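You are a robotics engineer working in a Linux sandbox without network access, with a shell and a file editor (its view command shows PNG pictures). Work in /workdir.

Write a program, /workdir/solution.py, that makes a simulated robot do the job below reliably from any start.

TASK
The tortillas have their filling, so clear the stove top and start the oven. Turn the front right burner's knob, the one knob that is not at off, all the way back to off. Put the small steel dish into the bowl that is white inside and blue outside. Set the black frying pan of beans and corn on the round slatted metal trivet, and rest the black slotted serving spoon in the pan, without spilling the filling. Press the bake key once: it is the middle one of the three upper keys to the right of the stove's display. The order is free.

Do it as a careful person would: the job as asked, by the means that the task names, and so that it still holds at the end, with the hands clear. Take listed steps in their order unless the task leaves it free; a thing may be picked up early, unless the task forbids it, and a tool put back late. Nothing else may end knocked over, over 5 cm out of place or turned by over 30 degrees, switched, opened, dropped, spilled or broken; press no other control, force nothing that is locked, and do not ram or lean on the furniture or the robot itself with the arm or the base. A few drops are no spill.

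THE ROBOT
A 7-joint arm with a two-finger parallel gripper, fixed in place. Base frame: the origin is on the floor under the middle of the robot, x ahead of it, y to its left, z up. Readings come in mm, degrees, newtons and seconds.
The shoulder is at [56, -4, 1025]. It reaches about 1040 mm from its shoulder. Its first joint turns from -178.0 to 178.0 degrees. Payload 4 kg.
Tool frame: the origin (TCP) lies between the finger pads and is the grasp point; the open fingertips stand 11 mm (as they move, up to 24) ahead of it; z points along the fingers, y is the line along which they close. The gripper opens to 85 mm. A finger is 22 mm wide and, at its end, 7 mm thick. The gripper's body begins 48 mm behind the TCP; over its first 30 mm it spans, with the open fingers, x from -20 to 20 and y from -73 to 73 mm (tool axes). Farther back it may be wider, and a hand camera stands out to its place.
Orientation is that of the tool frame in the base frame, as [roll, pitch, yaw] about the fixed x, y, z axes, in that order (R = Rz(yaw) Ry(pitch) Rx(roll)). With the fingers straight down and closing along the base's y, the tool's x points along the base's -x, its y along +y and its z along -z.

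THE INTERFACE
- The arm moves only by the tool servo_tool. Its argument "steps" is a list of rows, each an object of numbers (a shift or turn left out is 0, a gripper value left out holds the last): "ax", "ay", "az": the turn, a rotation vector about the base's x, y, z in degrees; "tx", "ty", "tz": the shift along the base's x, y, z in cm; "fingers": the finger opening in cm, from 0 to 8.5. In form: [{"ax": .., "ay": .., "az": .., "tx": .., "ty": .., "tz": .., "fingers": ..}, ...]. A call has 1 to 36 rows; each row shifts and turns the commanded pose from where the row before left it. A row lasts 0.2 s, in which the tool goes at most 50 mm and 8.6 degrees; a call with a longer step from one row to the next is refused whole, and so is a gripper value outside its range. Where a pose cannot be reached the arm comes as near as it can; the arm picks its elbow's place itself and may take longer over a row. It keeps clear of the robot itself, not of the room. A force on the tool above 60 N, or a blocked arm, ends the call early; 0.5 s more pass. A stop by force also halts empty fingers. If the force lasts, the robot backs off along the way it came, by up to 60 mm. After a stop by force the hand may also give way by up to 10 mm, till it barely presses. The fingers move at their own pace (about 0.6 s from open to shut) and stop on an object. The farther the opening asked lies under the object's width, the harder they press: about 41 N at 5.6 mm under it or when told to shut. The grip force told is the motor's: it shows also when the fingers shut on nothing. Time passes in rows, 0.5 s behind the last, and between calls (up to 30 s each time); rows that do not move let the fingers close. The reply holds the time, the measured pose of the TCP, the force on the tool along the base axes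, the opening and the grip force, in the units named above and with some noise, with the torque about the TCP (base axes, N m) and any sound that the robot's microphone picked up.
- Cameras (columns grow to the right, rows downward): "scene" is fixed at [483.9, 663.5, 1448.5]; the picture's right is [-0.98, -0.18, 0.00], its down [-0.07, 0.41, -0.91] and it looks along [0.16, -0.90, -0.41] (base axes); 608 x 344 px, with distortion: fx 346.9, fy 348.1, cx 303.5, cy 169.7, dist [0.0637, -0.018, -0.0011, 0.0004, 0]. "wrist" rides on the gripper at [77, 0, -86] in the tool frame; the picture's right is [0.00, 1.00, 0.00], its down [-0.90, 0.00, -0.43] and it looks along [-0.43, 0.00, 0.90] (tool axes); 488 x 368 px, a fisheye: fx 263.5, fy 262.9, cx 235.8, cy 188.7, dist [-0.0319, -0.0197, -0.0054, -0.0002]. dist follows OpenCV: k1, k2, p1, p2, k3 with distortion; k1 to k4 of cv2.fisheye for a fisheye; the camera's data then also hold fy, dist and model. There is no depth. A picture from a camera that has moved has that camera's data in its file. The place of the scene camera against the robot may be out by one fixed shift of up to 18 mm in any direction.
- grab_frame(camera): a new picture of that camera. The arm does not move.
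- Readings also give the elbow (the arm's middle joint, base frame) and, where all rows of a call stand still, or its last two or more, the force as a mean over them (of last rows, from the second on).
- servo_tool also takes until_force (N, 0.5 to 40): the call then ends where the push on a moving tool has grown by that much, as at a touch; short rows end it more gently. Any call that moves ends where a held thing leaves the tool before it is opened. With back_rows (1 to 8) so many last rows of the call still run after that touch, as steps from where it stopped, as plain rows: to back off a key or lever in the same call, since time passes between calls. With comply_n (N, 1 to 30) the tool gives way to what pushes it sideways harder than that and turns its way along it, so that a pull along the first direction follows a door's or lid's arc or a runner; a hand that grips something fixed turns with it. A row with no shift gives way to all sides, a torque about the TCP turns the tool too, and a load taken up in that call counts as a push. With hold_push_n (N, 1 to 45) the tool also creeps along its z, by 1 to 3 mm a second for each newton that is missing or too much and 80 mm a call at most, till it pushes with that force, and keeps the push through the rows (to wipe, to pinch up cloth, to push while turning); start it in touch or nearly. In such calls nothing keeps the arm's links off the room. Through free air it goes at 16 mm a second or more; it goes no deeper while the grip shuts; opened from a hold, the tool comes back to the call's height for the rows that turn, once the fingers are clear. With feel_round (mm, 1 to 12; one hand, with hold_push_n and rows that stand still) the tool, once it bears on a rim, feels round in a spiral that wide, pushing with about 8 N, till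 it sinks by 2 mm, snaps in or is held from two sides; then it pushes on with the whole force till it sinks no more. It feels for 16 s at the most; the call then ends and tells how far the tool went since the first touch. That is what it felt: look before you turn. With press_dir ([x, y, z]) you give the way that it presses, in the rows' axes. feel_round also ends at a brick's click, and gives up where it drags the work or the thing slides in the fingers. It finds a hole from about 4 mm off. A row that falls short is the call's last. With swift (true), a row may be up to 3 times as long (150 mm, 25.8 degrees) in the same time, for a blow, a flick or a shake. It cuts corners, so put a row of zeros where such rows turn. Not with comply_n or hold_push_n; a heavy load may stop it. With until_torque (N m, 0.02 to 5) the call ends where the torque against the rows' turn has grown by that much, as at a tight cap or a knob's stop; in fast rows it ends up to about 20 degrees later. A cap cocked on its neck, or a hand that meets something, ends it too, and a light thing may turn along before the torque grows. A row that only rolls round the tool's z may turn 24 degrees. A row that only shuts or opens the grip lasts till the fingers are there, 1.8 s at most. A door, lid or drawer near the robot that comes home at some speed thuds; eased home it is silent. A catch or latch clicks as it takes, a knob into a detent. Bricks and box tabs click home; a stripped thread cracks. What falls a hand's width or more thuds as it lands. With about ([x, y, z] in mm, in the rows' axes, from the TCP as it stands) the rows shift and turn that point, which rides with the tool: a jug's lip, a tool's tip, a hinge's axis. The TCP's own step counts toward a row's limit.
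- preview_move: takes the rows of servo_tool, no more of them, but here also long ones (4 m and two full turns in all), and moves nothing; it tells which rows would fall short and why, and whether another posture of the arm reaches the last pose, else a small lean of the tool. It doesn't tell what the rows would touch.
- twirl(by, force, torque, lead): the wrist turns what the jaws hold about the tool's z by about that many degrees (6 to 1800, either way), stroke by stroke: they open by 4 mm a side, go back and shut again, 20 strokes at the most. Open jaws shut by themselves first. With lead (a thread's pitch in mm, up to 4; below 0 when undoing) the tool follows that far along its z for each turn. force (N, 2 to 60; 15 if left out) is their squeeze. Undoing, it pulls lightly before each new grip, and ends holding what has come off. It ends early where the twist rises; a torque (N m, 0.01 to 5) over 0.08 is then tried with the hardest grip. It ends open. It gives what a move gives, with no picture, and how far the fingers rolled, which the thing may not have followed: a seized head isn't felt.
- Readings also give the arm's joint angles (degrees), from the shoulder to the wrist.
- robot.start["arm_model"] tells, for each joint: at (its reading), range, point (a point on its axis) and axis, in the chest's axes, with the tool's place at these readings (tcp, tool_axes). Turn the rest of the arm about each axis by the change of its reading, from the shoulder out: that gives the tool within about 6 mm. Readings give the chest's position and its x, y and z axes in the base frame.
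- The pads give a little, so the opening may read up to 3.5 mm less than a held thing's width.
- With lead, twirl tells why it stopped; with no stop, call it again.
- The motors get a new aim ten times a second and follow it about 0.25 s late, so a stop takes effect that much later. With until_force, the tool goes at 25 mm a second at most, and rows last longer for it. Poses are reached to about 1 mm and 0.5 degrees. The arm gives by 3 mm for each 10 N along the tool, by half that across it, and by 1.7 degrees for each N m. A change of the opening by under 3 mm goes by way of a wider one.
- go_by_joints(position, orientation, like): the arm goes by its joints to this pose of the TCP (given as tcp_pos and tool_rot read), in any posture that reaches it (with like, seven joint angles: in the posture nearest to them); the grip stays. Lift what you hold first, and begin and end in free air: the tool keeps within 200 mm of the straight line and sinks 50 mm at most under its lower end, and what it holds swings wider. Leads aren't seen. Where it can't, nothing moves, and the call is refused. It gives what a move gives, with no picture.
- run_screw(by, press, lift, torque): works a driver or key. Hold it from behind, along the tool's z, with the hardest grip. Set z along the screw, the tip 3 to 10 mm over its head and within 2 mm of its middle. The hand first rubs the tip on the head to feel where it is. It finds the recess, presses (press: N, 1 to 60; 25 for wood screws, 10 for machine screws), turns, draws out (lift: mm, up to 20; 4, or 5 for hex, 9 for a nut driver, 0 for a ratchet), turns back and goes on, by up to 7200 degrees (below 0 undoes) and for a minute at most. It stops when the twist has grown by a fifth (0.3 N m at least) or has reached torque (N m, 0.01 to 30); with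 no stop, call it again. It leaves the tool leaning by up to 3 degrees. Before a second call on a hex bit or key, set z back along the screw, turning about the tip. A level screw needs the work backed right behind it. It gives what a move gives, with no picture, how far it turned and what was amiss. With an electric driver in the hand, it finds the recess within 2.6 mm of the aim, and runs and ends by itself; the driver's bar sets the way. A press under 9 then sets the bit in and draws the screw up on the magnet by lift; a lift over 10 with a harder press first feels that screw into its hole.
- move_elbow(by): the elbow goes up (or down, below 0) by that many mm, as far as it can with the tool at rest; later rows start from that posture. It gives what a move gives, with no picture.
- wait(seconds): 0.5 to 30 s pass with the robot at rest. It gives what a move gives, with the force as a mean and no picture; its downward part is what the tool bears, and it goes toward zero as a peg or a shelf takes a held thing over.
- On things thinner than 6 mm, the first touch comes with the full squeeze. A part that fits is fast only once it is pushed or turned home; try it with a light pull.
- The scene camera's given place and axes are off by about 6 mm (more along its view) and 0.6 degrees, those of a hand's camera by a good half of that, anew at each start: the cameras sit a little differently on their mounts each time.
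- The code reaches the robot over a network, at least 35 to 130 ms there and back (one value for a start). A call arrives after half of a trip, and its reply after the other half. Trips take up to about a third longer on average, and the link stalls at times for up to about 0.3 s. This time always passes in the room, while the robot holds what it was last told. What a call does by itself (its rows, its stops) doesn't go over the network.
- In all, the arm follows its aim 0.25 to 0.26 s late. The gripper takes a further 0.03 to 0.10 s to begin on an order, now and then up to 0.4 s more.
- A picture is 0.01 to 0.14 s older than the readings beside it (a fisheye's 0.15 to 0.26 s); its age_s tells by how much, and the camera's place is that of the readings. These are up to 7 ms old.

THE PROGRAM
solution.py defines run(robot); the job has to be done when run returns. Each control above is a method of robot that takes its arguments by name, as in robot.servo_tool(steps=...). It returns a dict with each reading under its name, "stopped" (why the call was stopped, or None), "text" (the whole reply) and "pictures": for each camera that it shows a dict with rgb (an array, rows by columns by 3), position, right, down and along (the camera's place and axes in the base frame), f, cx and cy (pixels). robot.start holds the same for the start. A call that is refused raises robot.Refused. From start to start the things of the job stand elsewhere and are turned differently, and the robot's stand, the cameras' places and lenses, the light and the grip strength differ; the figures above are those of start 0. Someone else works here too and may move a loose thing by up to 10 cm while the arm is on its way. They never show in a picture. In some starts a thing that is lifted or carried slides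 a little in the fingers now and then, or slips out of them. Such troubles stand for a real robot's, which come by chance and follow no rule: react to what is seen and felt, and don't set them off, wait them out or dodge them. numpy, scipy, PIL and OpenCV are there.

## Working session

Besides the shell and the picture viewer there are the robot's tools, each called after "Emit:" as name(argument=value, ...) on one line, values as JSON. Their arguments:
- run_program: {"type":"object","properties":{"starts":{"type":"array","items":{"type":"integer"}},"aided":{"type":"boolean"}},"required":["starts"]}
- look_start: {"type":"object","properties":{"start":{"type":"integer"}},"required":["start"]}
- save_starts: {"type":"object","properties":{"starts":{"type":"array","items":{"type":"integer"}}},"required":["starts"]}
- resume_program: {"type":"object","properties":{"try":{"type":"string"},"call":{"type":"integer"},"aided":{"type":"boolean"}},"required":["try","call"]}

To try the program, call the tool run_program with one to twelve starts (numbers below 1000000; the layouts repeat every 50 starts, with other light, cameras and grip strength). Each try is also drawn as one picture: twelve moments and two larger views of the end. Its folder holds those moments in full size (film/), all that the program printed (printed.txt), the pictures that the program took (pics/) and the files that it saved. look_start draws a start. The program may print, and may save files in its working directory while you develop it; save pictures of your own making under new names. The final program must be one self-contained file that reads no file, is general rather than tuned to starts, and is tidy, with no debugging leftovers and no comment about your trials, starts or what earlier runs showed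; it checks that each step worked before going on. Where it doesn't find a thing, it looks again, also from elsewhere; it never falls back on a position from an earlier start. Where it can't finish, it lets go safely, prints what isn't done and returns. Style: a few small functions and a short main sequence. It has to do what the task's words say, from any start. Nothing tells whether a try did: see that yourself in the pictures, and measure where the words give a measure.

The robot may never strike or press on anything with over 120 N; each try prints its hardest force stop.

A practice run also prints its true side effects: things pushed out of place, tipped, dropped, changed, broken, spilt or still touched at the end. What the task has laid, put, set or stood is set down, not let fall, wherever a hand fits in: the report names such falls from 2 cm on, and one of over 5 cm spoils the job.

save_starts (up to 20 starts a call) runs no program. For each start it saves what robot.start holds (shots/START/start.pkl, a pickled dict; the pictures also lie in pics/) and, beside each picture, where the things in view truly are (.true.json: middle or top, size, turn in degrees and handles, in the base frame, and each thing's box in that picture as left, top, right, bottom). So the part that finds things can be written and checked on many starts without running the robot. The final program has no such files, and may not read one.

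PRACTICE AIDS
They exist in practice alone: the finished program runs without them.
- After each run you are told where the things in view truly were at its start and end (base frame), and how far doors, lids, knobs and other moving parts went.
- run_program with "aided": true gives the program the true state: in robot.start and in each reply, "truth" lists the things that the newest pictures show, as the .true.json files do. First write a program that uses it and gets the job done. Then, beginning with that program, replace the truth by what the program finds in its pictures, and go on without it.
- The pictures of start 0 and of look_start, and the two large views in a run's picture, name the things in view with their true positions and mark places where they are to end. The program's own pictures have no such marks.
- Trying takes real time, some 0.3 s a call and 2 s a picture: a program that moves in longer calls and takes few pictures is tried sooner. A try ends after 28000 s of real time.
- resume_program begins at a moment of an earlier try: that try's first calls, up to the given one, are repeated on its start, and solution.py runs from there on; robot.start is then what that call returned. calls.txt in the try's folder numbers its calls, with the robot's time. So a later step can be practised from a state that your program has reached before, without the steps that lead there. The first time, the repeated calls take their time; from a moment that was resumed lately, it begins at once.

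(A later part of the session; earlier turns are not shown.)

```bash
cd /workdir; cat src/c_steps.py
```

```text
# ---------------------------------------------------------------- looking for things

# For each thing: how it is spotted, from how far and at what slant, and the places to look over.
SEARCHES = {
    "pan": (spot_pan, 380, 0, [[170, 0], [30, -350], [100, -600]]),
    "bowl": (spot_bowl, 300, 40, [[80, -620], [100, -820], [100, -380]]),
    "dish": (spot_dish, 250, 0, [[400, 250], [170, 240], [200, -130], [100, -400], [100, -650]]),
    "spoon": (spot_spoon, 330, 0, [[200, -470], [60, -350], [150, -700], [300, 150]]),
    "trivet": (spot_trivet, 300, 0, [[30, -370], [60, -600], [200, -280]]),
}


def face(arm, place, distance, slant=0, swing=0):
    """Turn the wrist camera on a place, as nearly from that distance and slant as the arm allows."""
    sight = turn(Y, 8 - CAMERA_TILT)[:3, 2]
    options = list(itertools.product((1, 0.85, 1.2), (-25, 0, 25), range(0, 61, 10), (0, 180)))
    poses = [pointing(place, arm.bearing(place) + side, lean + (CAMERA_TILT - 8) * (1 if roll == 0 else -1), roll)
             @ shift(-CAMERA - part * distance * sight) for part, side, lean, roll in options]
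    costs = [abs(lean - slant) + 3 * max(slant - lean, 0) + 0.1 * abs(side - swing) + 30 * abs(part - 1)
             for part, side, lean, _ in options]
    arm.begin([[pose] for pose in poses], 85, np.array(costs))


def sighting(arm, name, near, reach):
    """The thing's pose in a new picture, or None."""
    view = arm.picture()
    for other, points in arm.things.items():
        if not other.startswith(name):
            view.hide(points)
    return SEARCHES[name][0](view, near, reach)


def find(arm, name):
    """Look where the thing was last seen, then over the likely places. Gives its pose as seen from close by."""
    _, distance, slant, places = SEARCHES[name]
    looks = [(np.append(place, COUNTER_Z), 1.3 * distance) for place in places]
    if name in arm.seen:
        looks.insert(0, (arm.seen[name][:3, 3], distance))
    for (lean, swing), (place, away) in itertools.product(((0, 0), (20, 25)), looks):
        for _ in range(3):
            face(arm, place + 30 * Z, away, slant + lean, swing)
            pose = sighting(arm, name, place, 0.9 * away)
            if pose is None:
                break
            if away == distance and np.linalg.norm(pose[:2, 3] - place[:2]) < 30:
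                note(arm, name, pose)
                return pose
            place, away = pose[:3, 3], distance
    raise Trouble(f"the {name} is not to be seen")


def note(arm, name, pose):
    """Remember where a thing is, and keep clear of it if it stands tall."""
    arm.seen[name] = pose
    if name == "bowl":
        arm.things["bowl"] = apply(pose, shell(BOWL, 4))
    if name == "pan":
        arm.things["pan"] = apply(pose, shell(PAN, 8))
        arm.things["pan handle"] = apply(pose, np.vstack(surfaces(HANDLE)))
        if arm.spoon_in_pan is not None:
            arm.things["pan spoon"] = apply(pose @ arm.spoon_in_pan, np.vstack(surfaces(SPOON)))


def check_same_place(name, before, now, slack=15):
    if now is not None and np.linalg.norm(now[:2, 3] - before[:2, 3]) > slack:
        raise Trouble(f"the {name} has been moved")


def check_unmoved(arm, name, elsewhere):
    """A last look from where the hand is, or from elsewhere if that shows nothing."""
    here, before = arm.aim, arm.seen[name]
    now = sighting(arm, name, before[:3, 3], 120)
    if now is None:
        arm.move(elsewhere)
        now = sighting(arm, name, before[:3, 3], 120)
        arm.move(here, touch=6)
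    check_same_place(name, before, now)


def check_pan_unmoved(arm, pattern=WHOLE_PAN, least=0.35):
    check_same_place("pan", arm.seen["pan"], spot_shifted(arm.picture(), arm.seen["pan"], pattern, least))


# ---------------------------------------------------------------- the kitchen

def find_stove(arm):
    """Look ahead and to both sides till the stove is made out; from then on work in its frame."""
    for tilt, azimuth in itertools.product((20, 5), (0, 30, -30)):
        arm.begin([[pointing(arm.shoulder + reach * heading(azimuth) + 300 * Z, azimuth, tilt, 180)]
                   for reach in (220, 270)], 85, np.array([0, 5]))
        stove = spot_stove(arm.picture())
        if stove is not None:
            return arm.work_in(stove)
    raise Trouble("the stove is not to be seen")


def calibrate_camera(arm):
    """Tell how the wrist camera sits on its mount, from the fingertips seen against the counter."""
    find(arm, "pan")
    arm.grip(50)
    fits = []
    for y, slant in ((-250, 0), (-400, 0), (-650, 20), (-750, 40)):
        face(arm, [130, y, COUNTER_Z], 280, slant)
        fits.append(measure_fingers(arm.view("wrist", arm.pose), arm.opening))
    offsets, scores = np.split(np.array(fits), [3], axis=1)
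    if scores.max() < 0.35:
        raise Trouble("the fingertips are not to be seen")
    arm.camera_error = -np.median(offsets[scores[:, 0] > 0.85 * scores.max()], 0)


def survey_kitchen(arm):
    for slant, y in itertools.product((10, 30), (0, -100, 100)):
        face(arm, [150, y, STOVE_Z], 500, slant)
        stove = measure_stove(arm.picture())
        if stove is not None:
            return arm.work_in(stove)
    raise Trouble("the edges of the stove are not to be seen")


# ---------------------------------------------------------------- taking and putting

def approach(grasp, gap, aside=0.0):
    """The path of a grasp: over the thing, before it, next to it, at it; then eased aside and lifted."""
    near = grasp @ shift(-gap * Z)
    return [shift(90 * Z) @ near, near @ shift(-60 * Z), near, grasp,
            shift(aside + 6 * Z) @ grasp, shift(aside + 100 * Z) @ grasp]


def pinch(arm, grasp):
    """Go in and shut the fingers. Returns whether they hold something."""
    if arm.move(grasp, touch=6) and np.linalg.norm(arm.aim[:3, 3] - grasp[:3, 3]) > 11:
        return False
    arm.grip(0)
    return arm.opening > 1.5


def misses(arm, name):
    """How often a pinch has missed the thing where it lies now."""
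    return sum(np.linalg.norm(place - arm.seen[name][:3, 3]) < 25 for place in arm.missed_at)


def pick(arm, name, paths, costs, opening):
    """Take a thing along the best of the paths, after a miss along another. Returns that path's number."""
    if misses(arm, name):
        costs = costs + np.random.default_rng(len(arm.missed_at)).uniform(0, 25, len(costs))
    arm.grip(opening)
    number = arm.begin(paths, opening, costs)
    over, before, near, grasp, eased, lifted = paths[number]
    arm.way_out = [before, over]
    arm.move(before)
    if arm.move(near, touch=6):
        raise Trouble("the fingers met something on the way down")
    check_unmoved(arm, name, before)
    if not pinch(arm, grasp):
        arm.missed_at.append(arm.seen[name][:3, 3])
        arm.grip(opening)
        raise Trouble(f"the fingers missed the {name}")
    arm.way_out, arm.taken_from = [], (lifted, shift(-6 * Z) @ eased)
    arm.move(eased, lifted, step=15)
    check_grip(arm)
    return number


def riding(in_hand, balls):
    """A held thing's balls in the tool frame."""
    return np.c_[apply(in_hand, balls[:, :3]), balls[:, 3]]


def check_grip(arm):
    if arm.opening < 1.5:
        arm.taken_from, arm.held = None, NOTHING
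        raise Trouble("the fingers are empty")


def put(arm, over, rest, opening, slack, early=20):
    """Lower the held thing from over its place till it rests, let go and draw back."""
    arm.way_out = [over]
    if arm.move(shift(-slack * Z) @ rest, touch=2.5) and arm.aim[2, 3] > rest[2, 3] + early:
        raise Trouble("something is in the way below")
    arm.grip(opening)
    arm.way_out, arm.taken_from, arm.held = [], None, NOTHING
    arm.move(arm.aim @ shift(-25 * Z), step=10)
    arm.move(over)


def withdraw(arm):
    """Get the hand into free air, and put back what it still holds."""
    way, arm.way_out = arm.way_out, []
    arm.move(*way)
    if arm.taken_from is not None and arm.opening > 1.5:
        over, grasp = arm.taken_from
        arm.travel(over, arm.plan([[over, grasp]], arm.opening)[1])
        put(arm, over, grasp, arm.opening + 15, 3, np.inf)
    arm.taken_from, arm.held = None, NOTHING


# ---------------------------------------------------------------- the knob

def at_knob(knob, tilt, right, up, back=0.0):
    """Fingers down before the knob, their tips offset from the middle of its bar; higher up, farther out."""
    out = np.interp(up, [8, 60, 190], [3, 25, 35]) + back
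    return pointing(knob - right * Y + up * KNOB_UP - out * X, 0, tilt, 180) @ shift([14, 0, -24])


def find_knob(arm, tilt):
    """The knob's place and how far it is turned from off."""
    arm.move(at_knob(KNOB, tilt, 0, 60))
    arm.grip(56)
    for right, up in ((0, 60), (0, 45), (10, 80), (-10, 80)):
        arm.move(at_knob(KNOB, tilt, right, up))
        found = spot_knob(arm.picture())
        if found is not None:
            return found
    raise Trouble("the knob is not to be seen")


def push_knob(arm, knob, tilt, angle):
    """Push the right end of the bar down with the shut fingers."""
    arc = [at_knob(knob, tilt, 7.5 + 14 * np.cos(a) + 6 * np.sin(a), 6 * np.cos(a) - 14 * np.sin(a))
           for a in np.radians(np.linspace(max(80 - angle, 0), 75, 6))]
    arm.grip(0)
    arm.move(at_knob(knob, tilt, 21, 40), shift(8 * KNOB_UP) @ arc[0])
    arm.move(*arc, touch=15)
    arm.move(at_knob(knob, tilt, 20, 0, 4), at_knob(knob, tilt, 20, 40))


def pinch_knob(arm, knob, tilt):
    """Shut the fingers on the bar, which sets it upright."""
    arm.move(at_knob(knob, tilt, 0, 40))
    arm.move(at_knob(knob, tilt, 0, 8, 3), at_knob(knob, tilt, 0, -14), touch=8)
    arm.grip(7)
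    arm.load()
    arm.grip(56)
    arm.move(at_knob(knob, tilt, 0, -12, 6), at_knob(knob, tilt, 0, 40), step=10)


def turn_knob_off(arm):
    find(arm, "pan")
    tilts = np.array([4, 8, 12, 16, 20])
    paths = [[at_knob(KNOB, tilt, 0, up) for up in (190, 60, 8, -14)] for tilt in tilts]
    number = arm.begin(paths, 50, 2 * tilts)
    arm.way_out, tilt, pinched = paths[number][1::-1], tilts[number], False
    for _ in range(6):
        knob, angle = find_knob(arm, tilt)
        if pinched and angle < 3.5:
            return withdraw(arm)
        pinched = angle < 28
        if pinched:
            pinch_knob(arm, knob, tilt)
        else:
            push_knob(arm, knob, tilt, angle)
    raise Trouble("the knob is not at off")


# ---------------------------------------------------------------- the dish

def rim_pinch(side, lean, flare=28):
    """A tool pose in the dish's frame that pinches its rim, leaning along the wall, camera up."""
    return (turn(Z, side) @ shift([-DISH_R, 0, DISH_H]) @ turn(Y, -flare) @ turn(X, lean) @ turn(X, 180)
            @ turn(Z, -90 * np.sign(lean)) @ shift(-13 * Z))


def pick_dish(arm, dish):
    """Pinch the dish's rim and lift it. Returns the dish's pose in the tool frame."""
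    asides = np.vstack([0 * Z, ring(12, 0, 8)])                 # out from under the baking sheet's rim
    aside = asides[arm.gaps(dish[:3, 3] + asides + 55 * Z, 0.0).round().argmax()]
    options = list(itertools.product(range(-180, 180, 10), (-50, -42, -35, 35, 42, 50), (28, 18)))
    paths = [approach(dish @ rim_pinch(*option), 40, aside) for option in options]
    costs = np.array([abs(abs(lean) - 42) + 2 * (28 - flare) for _, lean, flare in options])
    side, lean, _ = options[pick(arm, "dish", paths, costs, 22)]
    in_hand = np.linalg.inv(rim_pinch(side, lean))
    arm.held = riding(in_hand, np.c_[ring(DISH_R - 12, DISH_H / 2, 8), np.full(8, 16)])
    return in_hand


def ways_into_bowl(arm, bowl, in_hand):
    """Paths that bring the held dish down into the bowl, and what each costs."""
    centre, wall = bowl[:3, 3], np.array(BOWL, float)
    points = apply(in_hand, shell(DISH, 10))
    paths, costs = [], []
    for swing, tilt, roll in itertools.product((-15, 0, 15), range(25, 65, 5), range(-50, 51, 10)):
        pose = pointing([0, 0, 0], arm.bearing(centre) + swing, tilt, roll)
        slope = np.degrees(np.arccos((pose @ in_hand)[2, 2]))
        for ahead in (0, 8) if slope < 36 else ():
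            centred = shift(ahead * heading(arm.bearing(centre)) - apply(pose @ in_hand, DISH_H / 2 * Z)) @ pose
            spots = apply(centred, points)
            height = (np.interp(np.hypot(spots[:, 0], spots[:, 1]), *wall.T) - spots[:, 2]).max()
            for spare in (0, 8, 16):
                paths.append([shift(centre + (height + up) * Z) @ centred for up in (120, spare)])
                costs.append(2 * (height + 2 * spare) + 0.5 * slope)
    return paths, np.array(costs)


def dish_is_in_bowl(arm):
    bowl = find(arm, "bowl")
    face(arm, bowl[:3, 3] + 30 * Z, 280)
    return shows_dish(arm.picture(), bowl)


def dish_into_bowl(arm):
    if dish_is_in_bowl(arm):
        return
    find(arm, "pan")
    in_hand = pick_dish(arm, find(arm, "dish"))
    paths, costs = ways_into_bowl(arm, find(arm, "bowl"), in_hand)
    number, posture = arm.plan(paths, 10, costs)
    over, rest = paths[number]
    arm.travel(over, posture)
    check_grip(arm)
    put(arm, over, rest, 16, 4)
    if not dish_is_in_bowl(arm):
        raise Trouble("the dish is not in the bowl")


# ---------------------------------------------------------------- the spoon

SPOON_GRIPS = SPOON[[0, 1, 2, 4, 5, 6], :3]         # places that stay clear of the pan's rim
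SPOON_BALANCE_X = -10.0
SPOON_AT_REST = shift([35, 0, 22]) @ turn(Y, 4) @ shift([-SPOON_HEAD_X, 0, SPOON_AXIS_Z])     # head on the filling


def pick_spoon(arm, spoon):
    """Pinch the spoon as near its balance as there is room, and lift it. Returns its pose in the tool frame."""
    level = standing(spoon[:3, 3], azimuth_of(spoon[:3, 0]))
    if misses(arm, "spoon") % 2:                    # it may lie the other way up than it seems
        spoon = spoon @ turn(X, 180)
    grasps, costs = [], []
    for along, across, roll in itertools.product(range(-50, 51, 10), range(-40, 41, 8), (0, 180)):
        facing = standing([0, 0, 0], azimuth_of(spoon[:3, 0])) @ turn(X, across) @ pointing([0, 0, 0], 0, along, roll)
        for grip, back in itertools.product(SPOON_GRIPS, (14, 20)):
            grasps.append(shift(apply(spoon, grip)) @ facing @ shift(-back * Z))
            costs.append(0.3 * abs(along) + 1.5 * abs(across) + 10 * back + 0.6 * abs(grip[0] - SPOON_BALANCE_X))
    number = pick(arm, "spoon", [approach(grasp, 50) for grasp in grasps], np.array(costs), 40)
    arm.held = riding(np.linalg.inv(grasps[number]) @ spoon, SPOON)
    return np.linalg.inv(grasps[number]) @ level


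def spoon_is_in_pan(arm):
    """Whether its handle sticks out over the rim where it was laid."""
    pan = find(arm, "pan")
    if arm.spoon_in_pan is not None:
        spoon = pan @ arm.spoon_in_pan
        for slant, swing in ((0, 0), (30, 25), (30, -25)):
            face(arm, apply(spoon, SPOON[1, :3]), 280, slant, swing)
            if shows_spoon(arm.picture(), spoon):
                return True
    return False


def spoon_into_pan(arm):
    if spoon_is_in_pan(arm):
        return
    in_hand = pick_spoon(arm, find(arm, "spoon"))
    arm.spoon_in_pan = None
    arm.forget("pan spoon")
    pan, sides = arm.seen["pan"], np.arange(-30, 76, 15)
    rests = [pan @ turn(Z, side) @ SPOON_AT_REST @ np.linalg.inv(in_hand) for side in sides]
    number, posture = arm.plan([[shift(130 * Z) @ rest, rest] for rest in rests], 25, 0.5 * np.abs(sides - 45))
    over = shift(130 * Z) @ rests[number]
    arm.travel(over, posture)
    check_grip(arm)
    check_pan_unmoved(arm)
    put(arm, over, rests[number], arm.opening + 13, 18, 25)
    arm.spoon_in_pan = turn(Z, sides[number]) @ SPOON_AT_REST
    if not spoon_is_in_pan(arm):
        raise Trouble("the spoon is not in the pan")


# ---------------------------------------------------------------- the pan

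HOOK = np.array([257.0, 0.0, 87.0])          # where the handle is held
HOOKED, LOOSE = 37.0, 62.0                   # rolls of the hand at which it bears the handle and is free of it
GIVE = 5.5                                   # how far the wrist rolls back under the load
PAN_MIDDLE, PAN_WEIGHT = np.array([38.0, 0.0, 25.0]), 16.0


def hook(pan, roll, back=0.0, up=0.0):
    """The open hand lying level across the pan's handle, its fingers rolled up from level by that angle.

    The pan is too heavy for a pinch. Rolled to HOOKED, one finger bears the handle from below and
    the other holds its end down.
    """
    return shift(up * Z) @ pan @ shift(HOOK + (8 - back) * Y) @ turn(Y, -roll) @ pointing([0, 0, 0], 90, 90)


def carry_poses(pan, goal):
    """The pan's poses on its way, at the height from which it starts or at which it ends."""
    start, end = (shift((max(pan[2, 3], goal[2, 3]) - pose[2, 3]) * Z) @ pose for pose in (pan, goal))
    return [start] + between(start, end, np.linalg.norm(end[:3, 3] - start[:3, 3]) / 5.5 + 1e-3, 361)


def carry_path(pan, goal):
    return ([hook(pan, LOOSE, 45, 90), hook(pan, LOOSE, 45), hook(pan, LOOSE)]
            + [hook(pose, HOOKED, up=35) for pose in carry_poses(pan, goal)]
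            + [hook(goal, HOOKED), hook(goal, LOOSE), hook(goal, LOOSE, 42), hook(goal, LOOSE, 42, 90)])


def on_trivet(arm, handle):
    """The pan's pose on the trivet with its handle toward that azimuth, its rim clear of the bowl."""
    centre = arm.seen["trivet"][:3, 3] - 8 * heading(handle)
    if "bowl" in arm.seen:
        away = centre - arm.seen["bowl"][:3, 3]
        centre = centre + np.clip(PAN_R + BOWL_R + 6 - np.linalg.norm(away), 0, 30) * unit(away)
    return standing(centre + TRIVET_H * Z, handle)


def plan_carry(arm, pan, twists):
    """How far to turn the pan where it stands, its pose on the trivet and the posture to begin in."""
    options, paths, costs = [], [], []
    for twist, handle in itertools.product(twists, range(-170, -60, 5)):
        goal = on_trivet(arm, handle)
        overhang = max(0, FURNITURE[0, 0] - apply(goal, HANDLE[-1, :3])[0])
        options.append((twist, goal))
        paths.append(carry_path(pan @ turn(Z, twist), goal))
        costs.append(abs(twist) + 30 * (twist != 0) + 0.2 * overhang)
    in_hand = np.linalg.inv(hook(np.eye(4), HOOKED))
    burdens = np.outer([0] * 3 + [1] * 8 + [0] * 3, np.append(apply(in_hand, PAN_MIDDLE), PAN_WEIGHT))
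    arm.forget("pan", "pan handle", "pan spoon")
    try:
        number, posture = arm.plan(paths, 85, np.array(costs), riding(in_hand, HANDLE[-2:]), burdens)
    finally:
        note(arm, "pan", pan)
    return *options[number], posture


def twist_pan(arm, pan, twist):
    """Turn the pan where it stands, by its handle pinched from above."""
    options = list(itertools.product((0, 15, 30), (0, 180)))
    paths = []
    for tilt, roll in options:
        grasp = shift(HOOK) @ pointing([0, 0, 0], 0, tilt, roll) @ shift(-8 * Z)
        arc = [pan @ turn(Z, part) @ grasp for part in np.linspace(0, twist, 7)]
        paths.append([shift(90 * Z) @ arc[0]] + arc + [shift(90 * Z) @ arc[-1]])
    arm.grip(65)
    arm.forget("pan handle")
    try:
        number, posture = arm.plan(paths, 65, np.array([tilt for tilt, _ in options]))
    finally:
        note(arm, "pan", pan)
    path = paths[number]
    arm.travel(path[0], posture)
    check_pan_unmoved(arm)
    try:
        if not pinch(arm, path[1]):
            raise Trouble("the fingers missed the pan's handle")
        arm.move(*path[2:-1], step=10)
    finally:
        arm.grip(65)
        arm.move(shift(90 * Z) @ arm.aim)


def weight_borne(arm):
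    return -arm.load()[0][2]


def reach_round_handle(arm, pan, posture):
    arm.grip(85)
    arm.travel(hook(pan, LOOSE, 45, 90), posture)
    arm.way_out = [hook(pan, LOOSE, 45, 90)]
    if arm.move(hook(pan, LOOSE, 45), touch=5):
        raise Trouble("the hand met something on the way down")
    arm.way_out.insert(0, arm.aim)
    check_pan_unmoved(arm, GRIP_FROM_SIDE, 0)
    if arm.move(hook(pan, LOOSE), touch=5):
        raise Trouble("the fingers met the pan's handle on the way in")
    arm.way_out = []


def set_pan_down(arm, pan):
    """Lower the hooked pan to that pose, ease the hook and draw the hand out."""
    arm.move(hook(pan, HOOKED - GIVE), step=5)
    arm.move(hook(pan, HOOKED), angle=1)
    arm.move(hook(pan, LOOSE), angle=3)
    for _ in range(3):
        if weight_borne(arm) > 3:
            pan = shift(-6 * Z) @ pan
            arm.move(hook(pan, LOOSE), step=3)
    arm.move(hook(pan, LOOSE, 42), hook(pan, LOOSE, 42, 90), step=15)
    note(arm, "pan", pan)


def carry_pan(arm, pan, goal, posture):
    """Carry the pan to its goal, while the fixed camera watches the trivet. After trouble, bring it back."""
    trivet = arm.seen["trivet"]
    watched = watch_trivet(arm.view("scene"), trivet)
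    reach_round_handle(arm, pan, posture)
    rest, way_back = pan, []
    try:
        arm.move(hook(pan, HOOKED), angle=3)
        arm.move(hook(pan, HOOKED - GIVE, up=8), angle=1)
        for pose in carry_poses(pan, goal):
            arm.move(hook(pose, HOOKED - GIVE, up=38), step=12 if way_back else 6, angle=2)
            way_back.insert(0, arm.aim)
            if weight_borne(arm) < 0.6 * PAN_WEIGHT:
                raise Trouble("the pan does not hang in the hand")
            check_same_place("trivet", trivet if watched is None else watched,
                             watch_trivet(arm.view("scene"), trivet), 70 if watched is None else 25)
        rest, way_back = goal, []
    finally:
        arm.move(*way_back, step=12, angle=2)
        set_pan_down(arm, rest)


def pan_is_on_trivet(arm):
    pan = find(arm, "pan")
    return ("trivet" in arm.seen and pan[2, 3] == TRIVET_Z
            and np.linalg.norm(pan[:2, 3] - on_trivet(arm, azimuth_of(pan[:3, 0]))[:2, 3]) < 25)


def pan_onto_trivet(arm):
    if pan_is_on_trivet(arm):
        return
    find(arm, "trivet")
    twist, goal, posture = plan_carry(arm, arm.seen["pan"], (0, -20, -10, 10, 15, 20, 25, 30, 35, 40))
    if twist:
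        twist_pan(arm, arm.seen["pan"], twist)
        find(arm, "pan")
        find(arm, "trivet")
        _, goal, posture = plan_carry(arm, arm.seen["pan"], (0,))
    carry_pan(arm, arm.seen["pan"], goal, posture)
    if not pan_is_on_trivet(arm):
        raise Trouble("the pan is not on the trivet")


# ---------------------------------------------------------------- the key

def at_key(key, gap, swing, tilt, roll):
    """The shut fingers held askew, so that one corner of their tips stands before the key."""
    pose = pointing(key - gap * KEY_AXIS, swing, tilt, roll)
    return pose @ shift(-np.sign(KEY_AXIS @ pose[:3, :3]) * [10.5, 7, 24])


def find_key(arm, slant):
    arm.grip(50)
    for gap in (45, 70, 100):
        arm.move(at_key(KEY, gap, *slant))
        key = spot_key(arm.picture())
        if key is not None:
            return key[:3, 3]
    raise Trouble("the display is not to be seen")


def press_bake_key(arm):
    if arm.key_touched:
        raise Trouble("the key may have been pressed, and is not pressed again")
    options = list(itertools.product((18, -18, 26, -26), (60, 68), (0, 180)))
    paths = [[at_key(KEY, gap, *slant) for gap in (110, 12, -15)] for slant in options]
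    costs = np.array([abs(swing) + tilt + roll / 10 for swing, tilt, roll in options])
    number, posture = arm.plan(paths, 0, costs, touching=1)
    slant = options[number]
    arm.travel(paths[number][0], posture)
    arm.way_out = paths[number][:1]
    key = find_key(arm, slant)
    arm.grip(0)
    arm.move(at_key(key, 9, *slant))
    arm.key_touched = True
    heard = arm.press(KEY_AXIS, 6)
    arm.key_touched = "click" in heard
    arm.move(at_key(key, 25, *slant))
    withdraw(arm)
    if not arm.key_touched:
        raise Trouble("the key did not click")


# ---------------------------------------------------------------- the job

def attempt(arm, step, tries=8):
    """Do a step, beginning it anew after trouble. Returns whether it is done."""
    for _ in range(tries):
        try:
            withdraw(arm)
            step(arm)
            return True
        except Trouble as trouble:
            print(f"{step.__name__}: {trouble}")
    return False


def run(robot):
    arm = Arm(robot)
    placings = [dish_into_bowl, spoon_into_pan, pan_onto_trivet]
    left = steps = [turn_knob_off, *placings, press_bake_key]
    if all(attempt(arm, step) for step in (find_stove, calibrate_camera, survey_kitchen)):
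        left = [step for step in steps if not attempt(arm, step)]
        # Once more: what failed is tried again, and what was placed is checked.
        left = [step for step in steps if step in left + placings and not attempt(arm, step, 3)]
    attempt(arm, withdraw)
    print("Not done: " + ", ".join(step.__name__ for step in left) if left else "All done.")
```

```bash
cd /workdir; cat src/b_vision.py
```

```text
# ---------------------------------------------------------------- seeing

class View:
    """A picture with its camera, placed in the working frame."""

    def __init__(self, data, frame):
        self.data = data
        self.position = apply(frame, data["position"])
        self.axes = np.array([data["right"], data["down"], data["along"]]) @ frame[:3, :3].T
        red, green, blue = np.log(cv2.GaussianBlur(data["rgb"].astype(np.float32), (0, 0), 0.7) + 12).transpose(2, 0, 1)
        self.white = np.minimum(np.minimum(red, green), blue)
        self.light = np.maximum(np.maximum(red, green), blue)
        self.blue = blue - np.maximum(red, green)
        self.hidden = np.zeros(red.shape, np.uint8)

    def project(self, points):
        """The columns and rows of points; NaN beyond the rim of the lens."""
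        x, y, z = np.moveaxis(((points - self.position) @ self.axes.T).astype(np.float32), -1, 0)
        off_axis = np.hypot(x, y) + 1e-6
        angle, k = np.arctan2(off_axis, z), self.data["dist"]
        if self.data["model"] == "fisheye":
            radius = angle * np.polyval([k[3], k[2], k[1], k[0], 1], angle ** 2)
        else:
            radius = np.tan(angle) * np.polyval([k[4], k[1], k[0], 1], np.tan(angle) ** 2)
        scale = np.where(angle < 1.03, radius / off_axis, np.nan)
        return self.data["cx"] + self.data["f"] * x * scale, self.data["cy"] + self.data["fy"] * y * scale

    def sample(self, image, points):
        """An image's values where the points appear; NaN where they are out of sight."""
        columns, rows = np.nan_to_num(self.project(points), nan=-9)
        return map_coordinates(np.where(self.hidden, np.nan, image), [rows, columns], order=1, cval=np.nan)

    def hide(self, points):
        """Leave out the part of the picture that a thing with these points covers."""
        pixels = np.transpose(self.project(points))
        pixels = pixels[np.isfinite(pixels[:, 0])].round().astype(np.int32)
        if len(pixels) > 2:
            cv2.fillConvexPoly(self.hidden, cv2.convexHull(pixels), 1)


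def edge(corners, normal, spacing):
    """Points along a line, each with the direction in which the picture brightens."""
    lines = [np.linspace(a, b, int(np.linalg.norm(np.subtract(b, a)) / spacing) + 2)
             for a, b in zip(corners, corners[1:])]
    return np.array([[point, normal] for point in np.vstack(lines)], float)


def rim(radius, z, count):
    """The edge of a dark disc."""
    return np.stack([ring(radius, z, count), ring(1, 0, count)], 1)


def mirrored(edges):
    return np.vstack([edges, edges * [1, -1, 1]])


def outline(profile, spacing):
    """The edge of a dark thing that lies along x, from its (x, half width, z) profile."""
    return mirrored(np.vstack([edge([a, b], unit(np.cross(Z, np.subtract(b, a))), spacing)[1:]
                               for a, b in zip(profile, profile[1:])]))


def stripe(middle, along, across, count):
    """Both edges of a dark line, from half its length and half its width."""
    return np.array([[point + side, unit(side)] for point in np.linspace(middle - along, middle + along, count)
                     for side in (across, -across)])


def placed(places, points):
    """A model's points for each of several places (x, y, z, azimuth)."""
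    ahead, left = heading(places[:, None, 3]), heading(places[:, None, 3] + 90)
    return places[:, None, :3] + points[:, :1] * ahead + points[:, 1:2] * left + points[:, 2:] * Z


def grid(centre, spans, steps):
    counts = np.round(np.divide(spans, np.maximum(steps, 1e-9)))
    ranges = [middle + step * np.arange(-count, count + 1) for middle, step, count in zip(centre, steps, counts)]
    return np.stack(np.meshgrid(*ranges), -1).reshape(-1, len(ranges))


class Pattern:
    """The edges by which a thing is known: they show as a rise of about contrast within gap to each side."""

    def __init__(self, edges, gap, contrast, channel="white", either_way=False):
        self.edges, self.gap, self.contrast = np.vstack(edges), gap, contrast
        self.channel, self.either_way = channel, either_way

    def clarity(self, view, places, gap=0.0):
        """How clearly the edges show at each place, up to 1. Those out of sight count as half missing."""
        image, scores = getattr(view, self.channel), []
        points, across = self.edges[:, 0], max(gap, self.gap) * self.edges[:, 1]
        for some in np.array_split(places, len(places) // 4000 + 1):
            rise = view.sample(image, placed(some, points + across)) - view.sample(image, placed(some, points - across))
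            rise = np.tanh((np.abs(rise) if self.either_way else rise) / self.contrast)
            scores.append(2 * np.nansum(rise, 1) / (len(points) + np.isfinite(rise).sum(1)))
        return np.concatenate(scores)

    def fit(self, view, places, steps):
        """Refine the best few of the places, from the given steps down. Gives the best place and its clarity."""
        steps, found = np.array(steps, float), [(np.zeros(4), -1.0)]
        coarse = max(*steps[:3], self.gap)
        scores = self.clarity(view, places, coarse)
        for _ in range(min(4, len(places))):
            place = places[scores.argmax()]
            scores[np.all(np.abs(places - place) <= 3 * steps, axis=1)] = -1
            for part in 0.5 ** np.arange(1, 4 + np.log2(coarse / self.gap)):
                nearby = grid(place, 2 * part * steps, part * steps)
                rated = self.clarity(view, nearby, part * coarse)
                place = nearby[rated.argmax()]
            found.append((place, rated.max()))
        return max(found, key=lambda choice: choice[1])


# ---------------------------------------------------------------- what the things look like

KNOB = np.array([0.0, 0.0, 838.0])           # where the knob's bar rises from its disc
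KNOB_UP, KNOB_OUT = unit([0.13, 0, 0.99]), unit([-0.99, 0, 0.13])
KEY = np.array([588.0, 190.0, 1144.0])
KEY_AXIS = unit([0.98, 0, -0.21])
KEY_UP = np.cross(KEY_AXIS, Y)

# Vessels are (radius, height) profiles, handles are rows of balls (x, y, z, radius).
DISH_R, DISH_H = 42.0, 23.0
DISH = [(0, 0), (26, 0), (35, 10), (DISH_R, DISH_H)]
BOWL_R, BOWL_H = 72.0, 67.0
BOWL = [(0, 8), (27, 8), (44, 19), (57, 34), (66, 51), (BOWL_R, BOWL_H)]
TRIVET_R, TRIVET_H = 90.0, 18.0
TRIVET_Z = COUNTER_Z + TRIVET_H
PAN_R, PAN_H = 156.0, 49.5
PAN = [(0, 15), (115, 15), (140, 25), (PAN_R, PAN_H)]
HANDLE = np.array([[168, 0, 50, 10], [183, 0, 62, 10], [208, 0, 74, 12], [233, 0, 81, 13], [258, 0, 87, 14],
                   [283, 0, 92, 15], [308, 0, 96, 16], [328, 0, 98, 16], [345, 0, 99, 14]], float)
SPOON = np.array([[-155, 0, -7, 12], [-130, 0, -3, 13], [-105, 0, 0, 13], [-70, 0, 6, 12], [-40, 0, 10, 8],
                  [-10, 0, 13, 7], [20, 0, 14, 7], [50, 0, 12, 7], [85, 0, -2, 14], [120, -25, -3, 16],
                  [120, 25, -3, 16], [155, 0, -3, 17]], float)
SPOON_HEAD_X, SPOON_AXIS_Z = 117.0, 15.0
BURNER = np.array([180.0, 53.0, GRATE_Z])

STOVE = Pattern([edge([[-122, -135, 910], [-122, -800, 910]], X, 25),           # the counter's front
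                 edge([[-115, -129, 908], [500, -129, 908]], -Y, 30),           # its end at the stove
                 edge([[60, 299, 959], [470, 299, 959]], -Y, 30),               # the baking sheet
                 edge([[13, 350, 968], [13, 570, 968]], -X, 25),
                 edge([[330, -58, 924], [490, -58, 924]], -Y, 30),              # the right grate
                 edge([[330, 170, 935], [490, 170, 935]], Y, 30)], 2.5, 0.5)
STOVE_WITH_PAN = Pattern([STOVE.edges[::2], rim(PAN_R, PAN_H, 24) + [BURNER, 0 * Z]], 5, 0.5)
DISPLAY = Pattern([edge([middle - half, middle + half], normal, 3) for middle, half, normal in (    # from the bake key
    (67.5 * Y + 15 * KEY_UP, 26 * Y, KEY_UP), (67.5 * Y - 11 * KEY_UP, 26 * Y, -KEY_UP),
    (39 * Y + 2 * KEY_UP, 11 * KEY_UP, -Y), (96 * Y + 2 * KEY_UP, 11 * KEY_UP, Y))], 1, 0.8)
POINTER = stripe(23 * KNOB_OUT + 11.5 * KNOB_UP, 5.5 * KNOB_UP, 1.2 * Y, 12)
BAR = stripe(20 * KNOB_OUT - 15 * KNOB_UP, 7 * KNOB_UP, 6.3 * Y, 10) * [[1], [-1]]
KNOB_PANEL = Pattern([POINTER + [77.2 * Y, 0 * Y],                              # the next knob and two seams
                      stripe(-13 * KNOB_OUT + 41 * KNOB_UP, 16 * Y, 1.4 * KNOB_UP, 9),
                      stripe(-13 * KNOB_OUT - 30.5 * KNOB_UP - 48 * Y, 12 * Y, 2.5 * KNOB_UP, 7)], 1.2, 0.2)
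DISH_DISC = Pattern([rim(DISH_R, DISH_H, 48)], 3, 0.15)
DISH_RIM = Pattern([rim(DISH_R, DISH_H, 72)], 1.5, 0.15, either_way=True)
BOWL_OUTSIDE = Pattern([np.roll(rim(BOWL_R + 1, BOWL_H, 72), 16, 0)[:33]], 1.5, 0.15, "blue")
TRIVET_RIM = Pattern([rim(TRIVET_R, TRIVET_H - 6, 48)], 2, 0.5)
PAN_RIM = Pattern([rim(PAN_R, PAN_H - 2.5, 48)], 4, 0.8)
PAN_GRIP = Pattern([outline([[200, 13, 67], [258, 14.5, 84], [310, 16, 94], [345, 15, 95], [357, 5, 95]], 8)], 4, 0.8)
WHOLE_PAN = Pattern([rim(PAN_R, PAN_H - 2.5, 72), PAN_GRIP.edges], 2, 0.8)
GRIP_FROM_SIDE = Pattern([edge([[195, 0, 77], [210, 0, 84], [240, 0, 93], [280, 0, 100], [320, 0, 104]], Z, 10),
                          edge([[195, 0, 59], [230, 0, 69], [270, 0, 76], [320, 0, 82]], -Z, 10),
                          edge([[193, 0, 62], [193, 0, 72]], -X, 1)], 2.5, 0.4, "light")
SPOON_HEAD = Pattern([rim(42, 1, 24)], 8, 0.5)
SPOON_OUTLINE = np.array([                                                      # from the middle of its head
    [-292, 3, -11], [-285, 11, -11], [-250, 13, -8], [-215, 12.5, -4], [-175, 10, 2], [-162, 6.5, 5], [-75, 6, 9],
    [-54, 9, 3], [-35, 26, 1], [-15, 36.5, 1], [8, 40, 1], [30, 35, 1], [45, 22, 2], [53, 2, 2]])
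WHOLE_SPOONS = {roll: Pattern([apply(turn(X, roll), outline(SPOON_OUTLINE, 15))], 2, 0.5)
                for roll in (0, 180, 159, -159)}                                # face up, or on its back
SPOON_TAIL = Pattern([outline(SPOON_OUTLINE[:4] + 250 * X, 6)], 3, 0.3)


def fingertips(opening):
    """The outline of the finger pads as the wrist camera sees them, in the tool frame."""
    half, tip = opening / 2, tip_reach(opening) - 1
    return Pattern([mirrored(edge([[7.7, half, tip], [-13.3, half, tip], [-13.3, half, tip - 30]], -Y, 2.5)),
                    mirrored(edge([[8.7, half + 1, tip], [8.7, half + 5.5, tip]], unit([1, 0, 1]), 0.6)),
                    mirrored(edge([[8.7, half + 6.5, tip - 1], [8.7, half + 6.5, tip - 5]], Y, 2))], 0.5, 0.5)


# ---------------------------------------------------------------- spotting things in a picture

def worktop(near, reach, step, radius=0.0):
    """Places on the stove top and the counter that have room for a thing of that radius."""
    places = grid([*near[:2], 0, 0], [reach, reach, 0, 0], [step, step, 0, 0])
    x, y = places[:, :2].T
    places[:, 2] = np.where(y > -122, STOVE_Z, COUNTER_Z)
    free = (np.hypot(x - near[0], y - near[1]) < reach) & (x > np.where(y > -122, 12, -122)) & (y < 620)
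    for box in FURNITURE[(FURNITURE[:, 4] < 950) & (FURNITURE[:, 5] > 950 - 10 * (radius > 0))]:
        free &= (x < box[0] - radius) | (x > box[1] + radius) | (y < box[2] - radius) | (y > box[3] + radius)
    return places[free]


def turned(places, step):
    return (places[:, None] + np.outer(np.arange(-180, 180, step), [0, 0, 0, 1])).reshape(-1, 4)


def pose_if_clear(place, score, least):
    return standing(place[:3], place[3]) if score > least else None


def light_inside(view, places, radius, z):
    """Those places where nothing within the ring is much darker than what is round it."""
    inside = view.sample(view.white, placed(places, np.vstack([ring(part * radius, z, 8) for part in (0.3, 0.6, 0.8)])))
    outside = view.sample(view.white, placed(places, ring(1.4 * radius, z, 12)))
    dark = inside < np.sort(np.nan_to_num(outside), 1)[:, -4:-3] - 1
    return places[(dark.sum(1) < 2) & (np.isfinite(inside).sum(1) > 10)]


def spot_stove(view):
    """From anywhere before it; only roughly."""
    steps = [20, 20, 0, 3]
    return pose_if_clear(*STOVE_WITH_PAN.fit(view, grid([400, 0, 0, 0], [300, 450, 0, 90], steps), steps), 0.4)


def measure_stove(view):
    steps = [5, 5, 0, 1]
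    return pose_if_clear(*STOVE.fit(view, grid([0, 0, 0, 0], [40, 40, 0, 6], steps), steps), 0.45)


def measure_fingers(view, opening):
    """How far the fingertips seem to be from their place in the tool frame, and how clearly they show."""
    steps = [2, 2, 2, 0]
    place, score = fingertips(opening).fit(view, grid([0, 0, 0, 0], [12, 12, 12, 0], steps), steps)
    return np.append(place[:3], score)


def spot_dish(view, near, reach):
    places = light_inside(view, worktop(near, reach, 5, 25), DISH_R, DISH_H)
    place, score = DISH_DISC.fit(view, places, [5, 5, 0, 0])
    steps = [1, 1, 0, 0]
    return pose_if_clear(DISH_RIM.fit(view, grid(place, [9, 9, 0, 0], steps), steps)[0], score, 0.5)


def spot_bowl(view, near, reach):
    """Goes by the blue outside under the near half of its rim."""
    places = light_inside(view, worktop(near, reach, 4, 50), BOWL_R, BOWL_H)
    places[:, 3] = azimuth_of((view.position - places[:, :3]).T)
    return pose_if_clear(*BOWL_OUTSIDE.fit(view, places, [4, 4, 0, 0]), 0.4)


def spot_trivet(view, near, reach):
    return pose_if_clear(*TRIVET_RIM.fit(view, worktop(near, reach, 6, 60), [6, 6, 0, 0]), 0.5)


def spot_spoon(view, near, reach):
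    places, steps = worktop(near, reach + 120, 6, 10) + [0, 0, SPOON_AXIS_Z, 0], [6, 6, 0, 2]
    heads = places[np.argsort(-SPOON_HEAD.clarity(view, places))[:150]]
    rough = grid(WHOLE_SPOONS[0].fit(view, turned(heads, 2), steps)[0], [30, 30, 0, 4], steps)
    fits = {roll: pattern.fit(view, rough, steps) for roll, pattern in WHOLE_SPOONS.items()}
    roll = max(fits, key=lambda roll: fits[roll][1] + 0.03 * (roll == 0))
    pose = pose_if_clear(*fits[roll], 0.5)
    return None if pose is None else pose @ shift(-SPOON_HEAD_X * X) @ turn(X, roll)


def spot_pan(view, near, reach):
    places = worktop(near, reach, 10)
    places[:, 2] = np.where(places[:, 1] > -70, GRATE_Z, TRIVET_Z)
    place, _ = PAN_RIM.fit(view, places, [10, 10, 0, 0])
    place, grip = PAN_GRIP.fit(view, turned(place[None], 1), [0, 0, 0, 1])
    place, score = WHOLE_PAN.fit(view, place[None], [3, 3, 6, 1])
    place[2] = min(GRATE_Z, TRIVET_Z, COUNTER_Z, key=lambda level: abs(level - place[2]))
    return pose_if_clear(place, min(score, grip), 0.35)


def spot_shifted(view, pose, pattern, least):
    """Where a thing is now that had that pose, from a close view of a part of it."""
    steps = [4, 4, 0, 0]
    places = grid([*pose[:3, 3], azimuth_of(pose[:3, 0])], [100, 100, 0, 0], steps)
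    return pose_if_clear(*pattern.fit(view, places, steps), least)


def watch_trivet(view, trivet):
    """Where a distant camera sees the trivet."""
    pixel, steps = np.linalg.norm(view.position - trivet[:3, 3]) / view.data["f"], [8, 8, 0, 0]
    places = grid([*trivet[:3, 3], 0], [140, 140, 0, 0], steps)
    return pose_if_clear(*Pattern([TRIVET_RIM.edges], pixel, 0.5).fit(view, places, steps), 0.55)


def spot_key(view):
    steps = [3, 3, 0, 0]
    return pose_if_clear(*DISPLAY.fit(view, grid([*KEY, 0], [25, 25, 0, 0], steps), steps), 0.6)


def best_turn(view, edges, places, angles):
    """At which of the angles and places the edges on the knob show best, and how clearly."""
    scores = np.array([Pattern([apply(turn(KNOB_OUT, angle), edges)], 1.2, 0.4).clarity(view, places)
                       for angle in angles])
    angle, place = np.unravel_index(scores.argmax(), scores.shape)
    return angles[angle], places[place], scores.max()


def spot_knob(view):
    """The knob's place and how far it is turned from off, or None."""
    steps = [1, 1, 0, 0]
    place, panel = KNOB_PANEL.fit(view, grid([*KNOB, 0], [14, 14, 0, 0], steps), steps)
    angle, place, score = best_turn(view, POINTER, place[None], np.arange(-10, 190))
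    if angle < 45:
        places = grid(place, [0, 2.4, 0, 0], [0, 0.3, 0, 0])
        angle, place, score = best_turn(view, np.vstack([POINTER, BAR]), places, angle + np.arange(-15, 15, 0.5))
    return (place[:3], angle) if min(panel, score) > 0.2 else None


def shows_dish(view, bowl):
    """Whether a grey ring lies in the white bowl."""
    wall, floor = (view.sample(view.white, bowl[:3, 3] + ring(radius, z)) for radius, z in ((64, 50), (36, 28)))
    return np.nanmedian(wall) - np.nanpercentile(floor, 30) > 0.18


def shows_spoon(view, spoon):
    """Whether the end of the spoon's handle is about where that pose has it."""
    steps = [6, 6, 0, 3]
    places = grid([*apply(spoon, SPOON[1, 0] * X), azimuth_of(spoon[:3, 0])], [48, 48, 0, 18], steps)
    return SPOON_TAIL.fit(view, places, steps)[1] > 0.6
```

```bash
cd /workdir; cat src/d_dev.py; cat x8.py; cat allplan.py; cat rep.py; cat lg.sh
```

```text
# ---- development only: logging and picture store
import pickle as _pk, sys as _sys
np.set_printoptions(suppress=True, precision=1, linewidth=200)
_LOG=open('log.txt','w'); _PICS=[]; _TRUTH={}; _NEW={}; _R=[]
def wrap(a): return (a+180)%360-180
def _log(*a): print(*a,file=_LOG,flush=True)
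def _where():
    f=_sys._getframe(2); n=[]
    while f and f.f_code.co_name not in('run','_run0','attempt'):
        if not f.f_code.co_name.startswith(('_','<')): n.append(f'{f.f_code.co_name}:{f.f_lineno}')
        f=f.f_back
    return '<'.join(n[:7])
def _P(r):
    p=shift(r['tcp_pos']); p[:3,:3]=Rotation.from_euler('xyz',r['tool_rot'],degrees=True).as_matrix(); return p
def _c(t): return np.array(t.get('centre',t.get('top')),float)
class _Rob:
    def __init__(s,r): s._r=r; s.start=r.start; s.Refused=r.Refused; s.n=0; s.arm=None; s._t(r.start); _R.append(s)
    def _t(s,r):
        if r.get('pictures'): _NEW.clear()
        for t in r.get('truth') or []:
            o=_TRUTH.get(t['name'])
            if o and s.arm and np.linalg.norm(_c(o)-_c(t))>6 and s.arm.taken_from is None and not any(k in _where() for k in('carry_pan','twist_pan')):
                B=np.linalg.inv(s.arm.to_base); _log('## MOVED',t['name'],apply(B,_c(o)),apply(B,_c(t)),o.get('yaw'),t.get('yaw'),t.get('tilt'),'call',s.n)
            _TRUTH[t['name']]=_NEW[t['name']]=t
    def __getattr__(s,name):
        def call(**k):
            s.n+=1
            try: r=getattr(s._r,name)(**k)
            except s.Refused as e: _log(s.n,name,'REFUSED',e,{a:np.round(b).tolist() for a,b in k.items() if a!='steps'},_where()); raise
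            s._t(r); A=s.arm; B=A.to_base
            if name=='grab_frame':
                _PICS.append(dict(n=s.n,where=_where(),cam=k['camera'],data=r['pictures'][k['camera']],to_base=B.copy(),tcp=A.pose,w=A.opening,truth=dict(_NEW) if r.get('truth') else None,known=dict(_TRUTH),err=A.camera_error.copy(),held=A.held,things={a:b[::3] for a,b in A.things.items()},seen=dict(A.seen)))
                _log(s.n,'PIC',len(_PICS)-1,k['camera'],np.array(r['tcp_pos'])-A.reading['tcp_pos'] if 'tcp_pos' in r else '',_where())
            elif 'tcp_pos' in r:
                known={'stopped','text','clock','tcp_pos','tool_rot','force','moment','gripper_width','grasp_force','joint angles','elbow',"joints allow a turn about the tool's z of",'chest position','chest axes','truth','pictures','mean force','stops so far'}
                _log(s.n,name[:5],'t%.0f'%r['clock'],apply(np.linalg.inv(B),r['tcp_pos']),'e',*[v.round(0).astype(int) for v in difference(A.aim,np.linalg.inv(B)@_P(r))] if name=='wait' else '','F',np.array(r['force'])@B[:3,:3],'M',np.round(np.array(r['moment'])@B[:3,:3],2).tolist(),'w',r['gripper_width'],r['grasp_force'],'q',np.round(r['joint angles']).astype(int),(r['stopped'] or '')[:70],{a:b for a,b in r.items() if a not in known and not a.startswith('stopped in')} or '',_where())
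            return r
        return call
def _tinit(s,*a): Exception.__init__(s,*a); _log('## TROUBLE',*a,'call',_R[0].n,_where())
Trouble.__init__=_tinit
_init0=Arm.__init__
def _init(s,robot): robot.arm=s; _init0(s,robot)
Arm.__init__=_init
_NAMES=dict(spot_dish='small steel dish',spot_bowl='leftover bowl',spot_trivet='trivet',watch_trivet='trivet',spot_spoon='black slotted spoon',spot_pan='frying pan',spot_shifted='frying pan',spot_key='bake key',spot_stove='front right burner knob',measure_stove='front right burner knob')
def _err(fn,place):
    t=_TRUTH.get(_NAMES.get(fn))
    if not t: return ''
    B=_R[0].arm.to_base; c=apply(np.linalg.inv(B),_c(t)); a0=azimuth_of(B[:3,0]); az=place[3]
    if 'stove' in fn: az=round(azimuth_of(-np.array(t['axis']))/45)*45-a0
    if fn=='spot_spoon': az=azimuth_of(c-apply(np.linalg.inv(B),t['handles'][0])); c=c+117*heading(az)
    if t['name']=='frying pan': a=t['yaw']-a0; c=apply(standing(c,a),[-98,0,-53]); az=a-5.5
    return 'err %.1f %.1f %.1f'%(*(place[:2]-c[:2]),wrap(place[3]-az))
_pic0=pose_if_clear
def pose_if_clear(place,score,least):
    fn=_sys._getframe(1).f_code.co_name
    _log('#S',fn,'pic',len(_PICS)-1,'%.2f'%score,'ok' if score>least else 'NO',*['%.1f'%v for v in place],_err(fn,place)); return _pic0(place,score,least)
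def _wrap(fn):
    f0=globals()[fn]
    def _f(*a):
        r=f0(*a); _log('#S',fn,'pic',len(_PICS)-1,r,*([_TRUTH.get('front right burner knob',{}).get('now')] if 'knob' in fn else [])); return r
    globals()[fn]=_f
for _n in('spot_knob','shows_dish','shows_spoon','measure_fingers'): _wrap(_n)
_run0=run
def run(robot):
    try: _run0(_Rob(robot))
    finally: _pk.dump(_PICS,open('pics.pkl','wb'))
def _run0(robot):
    arm=Arm(robot)
    for step in (find_stove, calibrate_camera, survey_kitchen): attempt(arm, step)
    find(arm,'pan')
    global pinch
    for extra in (1,1,1,0,0):
        def pinch(arm,grasp):
            arm.move(grasp,touch=6)
            if extra:
                arm.grip(11)
                d=unit(grasp[:3,1]*grasp[2,1]-Z)
                arm.press(d,3)
                _log('## DEEP went',((arm.pose[:3,3]-grasp[:3,3])@d).round(1),'F',arm.load()[0])
            arm.grip(0); _log('## SHUT',arm.opening,arm.reading['grasp_force'],'F',arm.load()[0]); return arm.opening>1.5
        try:
            withdraw(arm)
            ih=pick_dish(arm,find(arm,'dish'))
            face(arm,[130,-600,915],300,40); arm.picture()
            t=_TRUTH['small steel dish']; c=apply(np.linalg.inv(arm.to_base@arm.pose),_c(t)); o=c-apply(ih,DISH_H/2*Z)
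            _log('## HELD',extra,'w',arm.opening,'off',o,'D %.1f'%(.67*o[0]-.74*o[2]),'tilt',t.get('tilt'),'nom %.0f'%np.degrees(np.arccos((arm.pose@ih)[2,2])))
            over,grasp=arm.taken_from; arm.travel(over, arm.plan([[over, grasp]], arm.opening)[1]); _log('## BACK w',arm.opening)
            withdraw(arm)
        except Trouble as e:
            arm.load()
            if 'not to be seen' in str(e): break
"""offline feasibility of knob, key, bowl, spoon and carry plans on the shown layouts"""
from spoonplan import *
import sys
for s in range(int(sys.argv[1]),40,2):
    T=things(s); row=[]
    def fresh():
        A=offline.arm(G,s); note(A,'pan',standing(BURNER,-95.5)); return A
    def t(f):
        try: row.append(str(f()))
        except Trouble: row.append('NO:'+f.__name__)
    def knob():
        A=fresh(); tilts=np.array([4,8,12,16,20]); paths=[[at_knob(KNOB,tl,0,up) for up in (190,60,8,-14)] for tl in tilts]
        n,q=A.plan(paths,50,2*tilts); return tilts[n],int(min(A.hand_gaps(p,hand_balls(50)).min() for p in paths[n]))
    def key():
        A=fresh(); o=list(itertools.product((18,-18,26,-26),(60,68),(0,180))); paths=[[at_key(KEY,g,*sl) for g in (110,12,-15)] for sl in o]
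        return o[A.plan(paths,0,np.array([abs(a)+b+c/10 for a,b,c in o]),touching=1)[0]]
    def bowl():
        A=fresh(); ih=G['pick_dish'](A,standing([*T['small steel dish'][:2],912],0)) if 'small steel dish' in T else np.linalg.inv(rim_pinch(30,-42))
        b=T.get('leftover bowl',T.get('cereal bowl'))
        if b is None: return '-'
        note(A,'bowl',standing([*b[:2],915],0)); P,C=ways_into_bowl(A,A.seen['bowl'],ih); n,_=A.plan(P,10,C); return int(C[n]-C.min())
    def spoon(): return test(s,T['black slotted spoon'],T['az'],0,T) if 'az' in T else '-'
    for f in (knob,key,bowl,spoon): t(f)
    print(s,*row,flush=True)
"""rep.py RUN.. [-s] : troubles/moves per run; -s: score statistics"""
import sys,glob,re,numpy as np
from collections import defaultdict
S=defaultdict(list); K=[]; runs=[a for a in sys.argv[1:] if a[0]!='-']
for d in sorted(sum((glob.glob(f'/workdir/runs/{r}*') for r in runs),[])):
    try: L=open(d+'/log.txt').read().split('\n')
    except Exception: continue
    n=d.split('/')[-1].replace('_start','s')
    for l in L:
        w=l.split()
        if l.startswith('##') and '-q' not in sys.argv and not(l.startswith('## MOVED') and 0): print(n,l[3:150])
        if "'heard'" in l and 'press:' not in l and 'knob' not in l: print(n,'HEARD',w[0],re.search(r"'heard': '([^']*)",l).group(1),l.split('<',1)[-1][:70])
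        if l.startswith('#S spot_knob'):
            m=re.search(r'float64\(([-\d.]+)\)\) (\S+)',l); K.append((n,float(m.group(1)),m.group(2)) if m else (n,None,l.split()[-1]))
        elif l.startswith(('#S shows','#S measure_f')): S[w[1]].append((n+'.'+w[3],w[4]))
        elif l.startswith('#S'): S[w[1]].append((n+'.'+w[3],float(w[4]),w[5]=='ok',np.array(w[11:14],float) if 'err' in l else None))
if '-s' in sys.argv:
    np.set_printoptions(suppress=True,precision=1)
    for f,R in S.items():
        if f=='measure_fingers': continue
        if f.startswith('shows'): print(f,sum(r[1]=='True' for r in R),'of',len(R)); continue
        if R[0][3] is None and not any(r[3] is not None for r in R): print(f,'ok',sum(r[2] for r in R),'of',len(R),np.percentile([100*r[1] for r in R],[0,10,50,90])); continue
        R=[r for r in R if r[3] is not None]; lim=60 if f in('watch_trivet','spot_stove') else 15
        T=[r for r in R if np.hypot(*r[3][:2])<lim]; F=[r for r in R if np.hypot(*r[3][:2])>=lim]; E=np.array([r[3] for r in T if r[2]])
        print(f,'n',len(R),'true scores',np.percentile([100*r[1] for r in T],[0,10,50]),'rej',sum(not r[2] for r in T),'mean',E.mean(0),'sd',E.std(0),'max',np.abs(E).max(0),'| false',[(r[0],r[1]) for r in sorted(F,key=lambda r:-r[1])[:3]])
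    K=[k for k in K if k[2]!='None']
    if K:
        for lo,hi in((-5,5),(5,60),(60,99)):
            e=[k[1]-float(k[2]) for k in K if k[1] is not None and lo<float(k[2])<=hi]
            if e: print('knob',lo,hi,len(e),np.round([np.mean(e),np.std(e),min(e),max(e)],1),end='; ')
        print('unseen',[k[0] for k in K if k[1] is None])
#!/bin/bash
# lg.sh RUNDIR from to
awk -v a=$2 -v b=$3 '{ if ($1+0>0) n=$1+0; if (n>=a && n<=b) print }' runs/$1/log.txt | sed -E 's/q \[[^]]*\]//; s/servo:[0-9]+<//; s/go_by_joints:[0-9]+<//; s/view:[0-9]+<picture:[0-9]+<//; s/:[0-9]+//g; s/ +/ /g; s/\[ /[/g; s/ M \[[^]]*\]//; s/the commanded pose is.*one//' | cut -c1-${4:-150}
```

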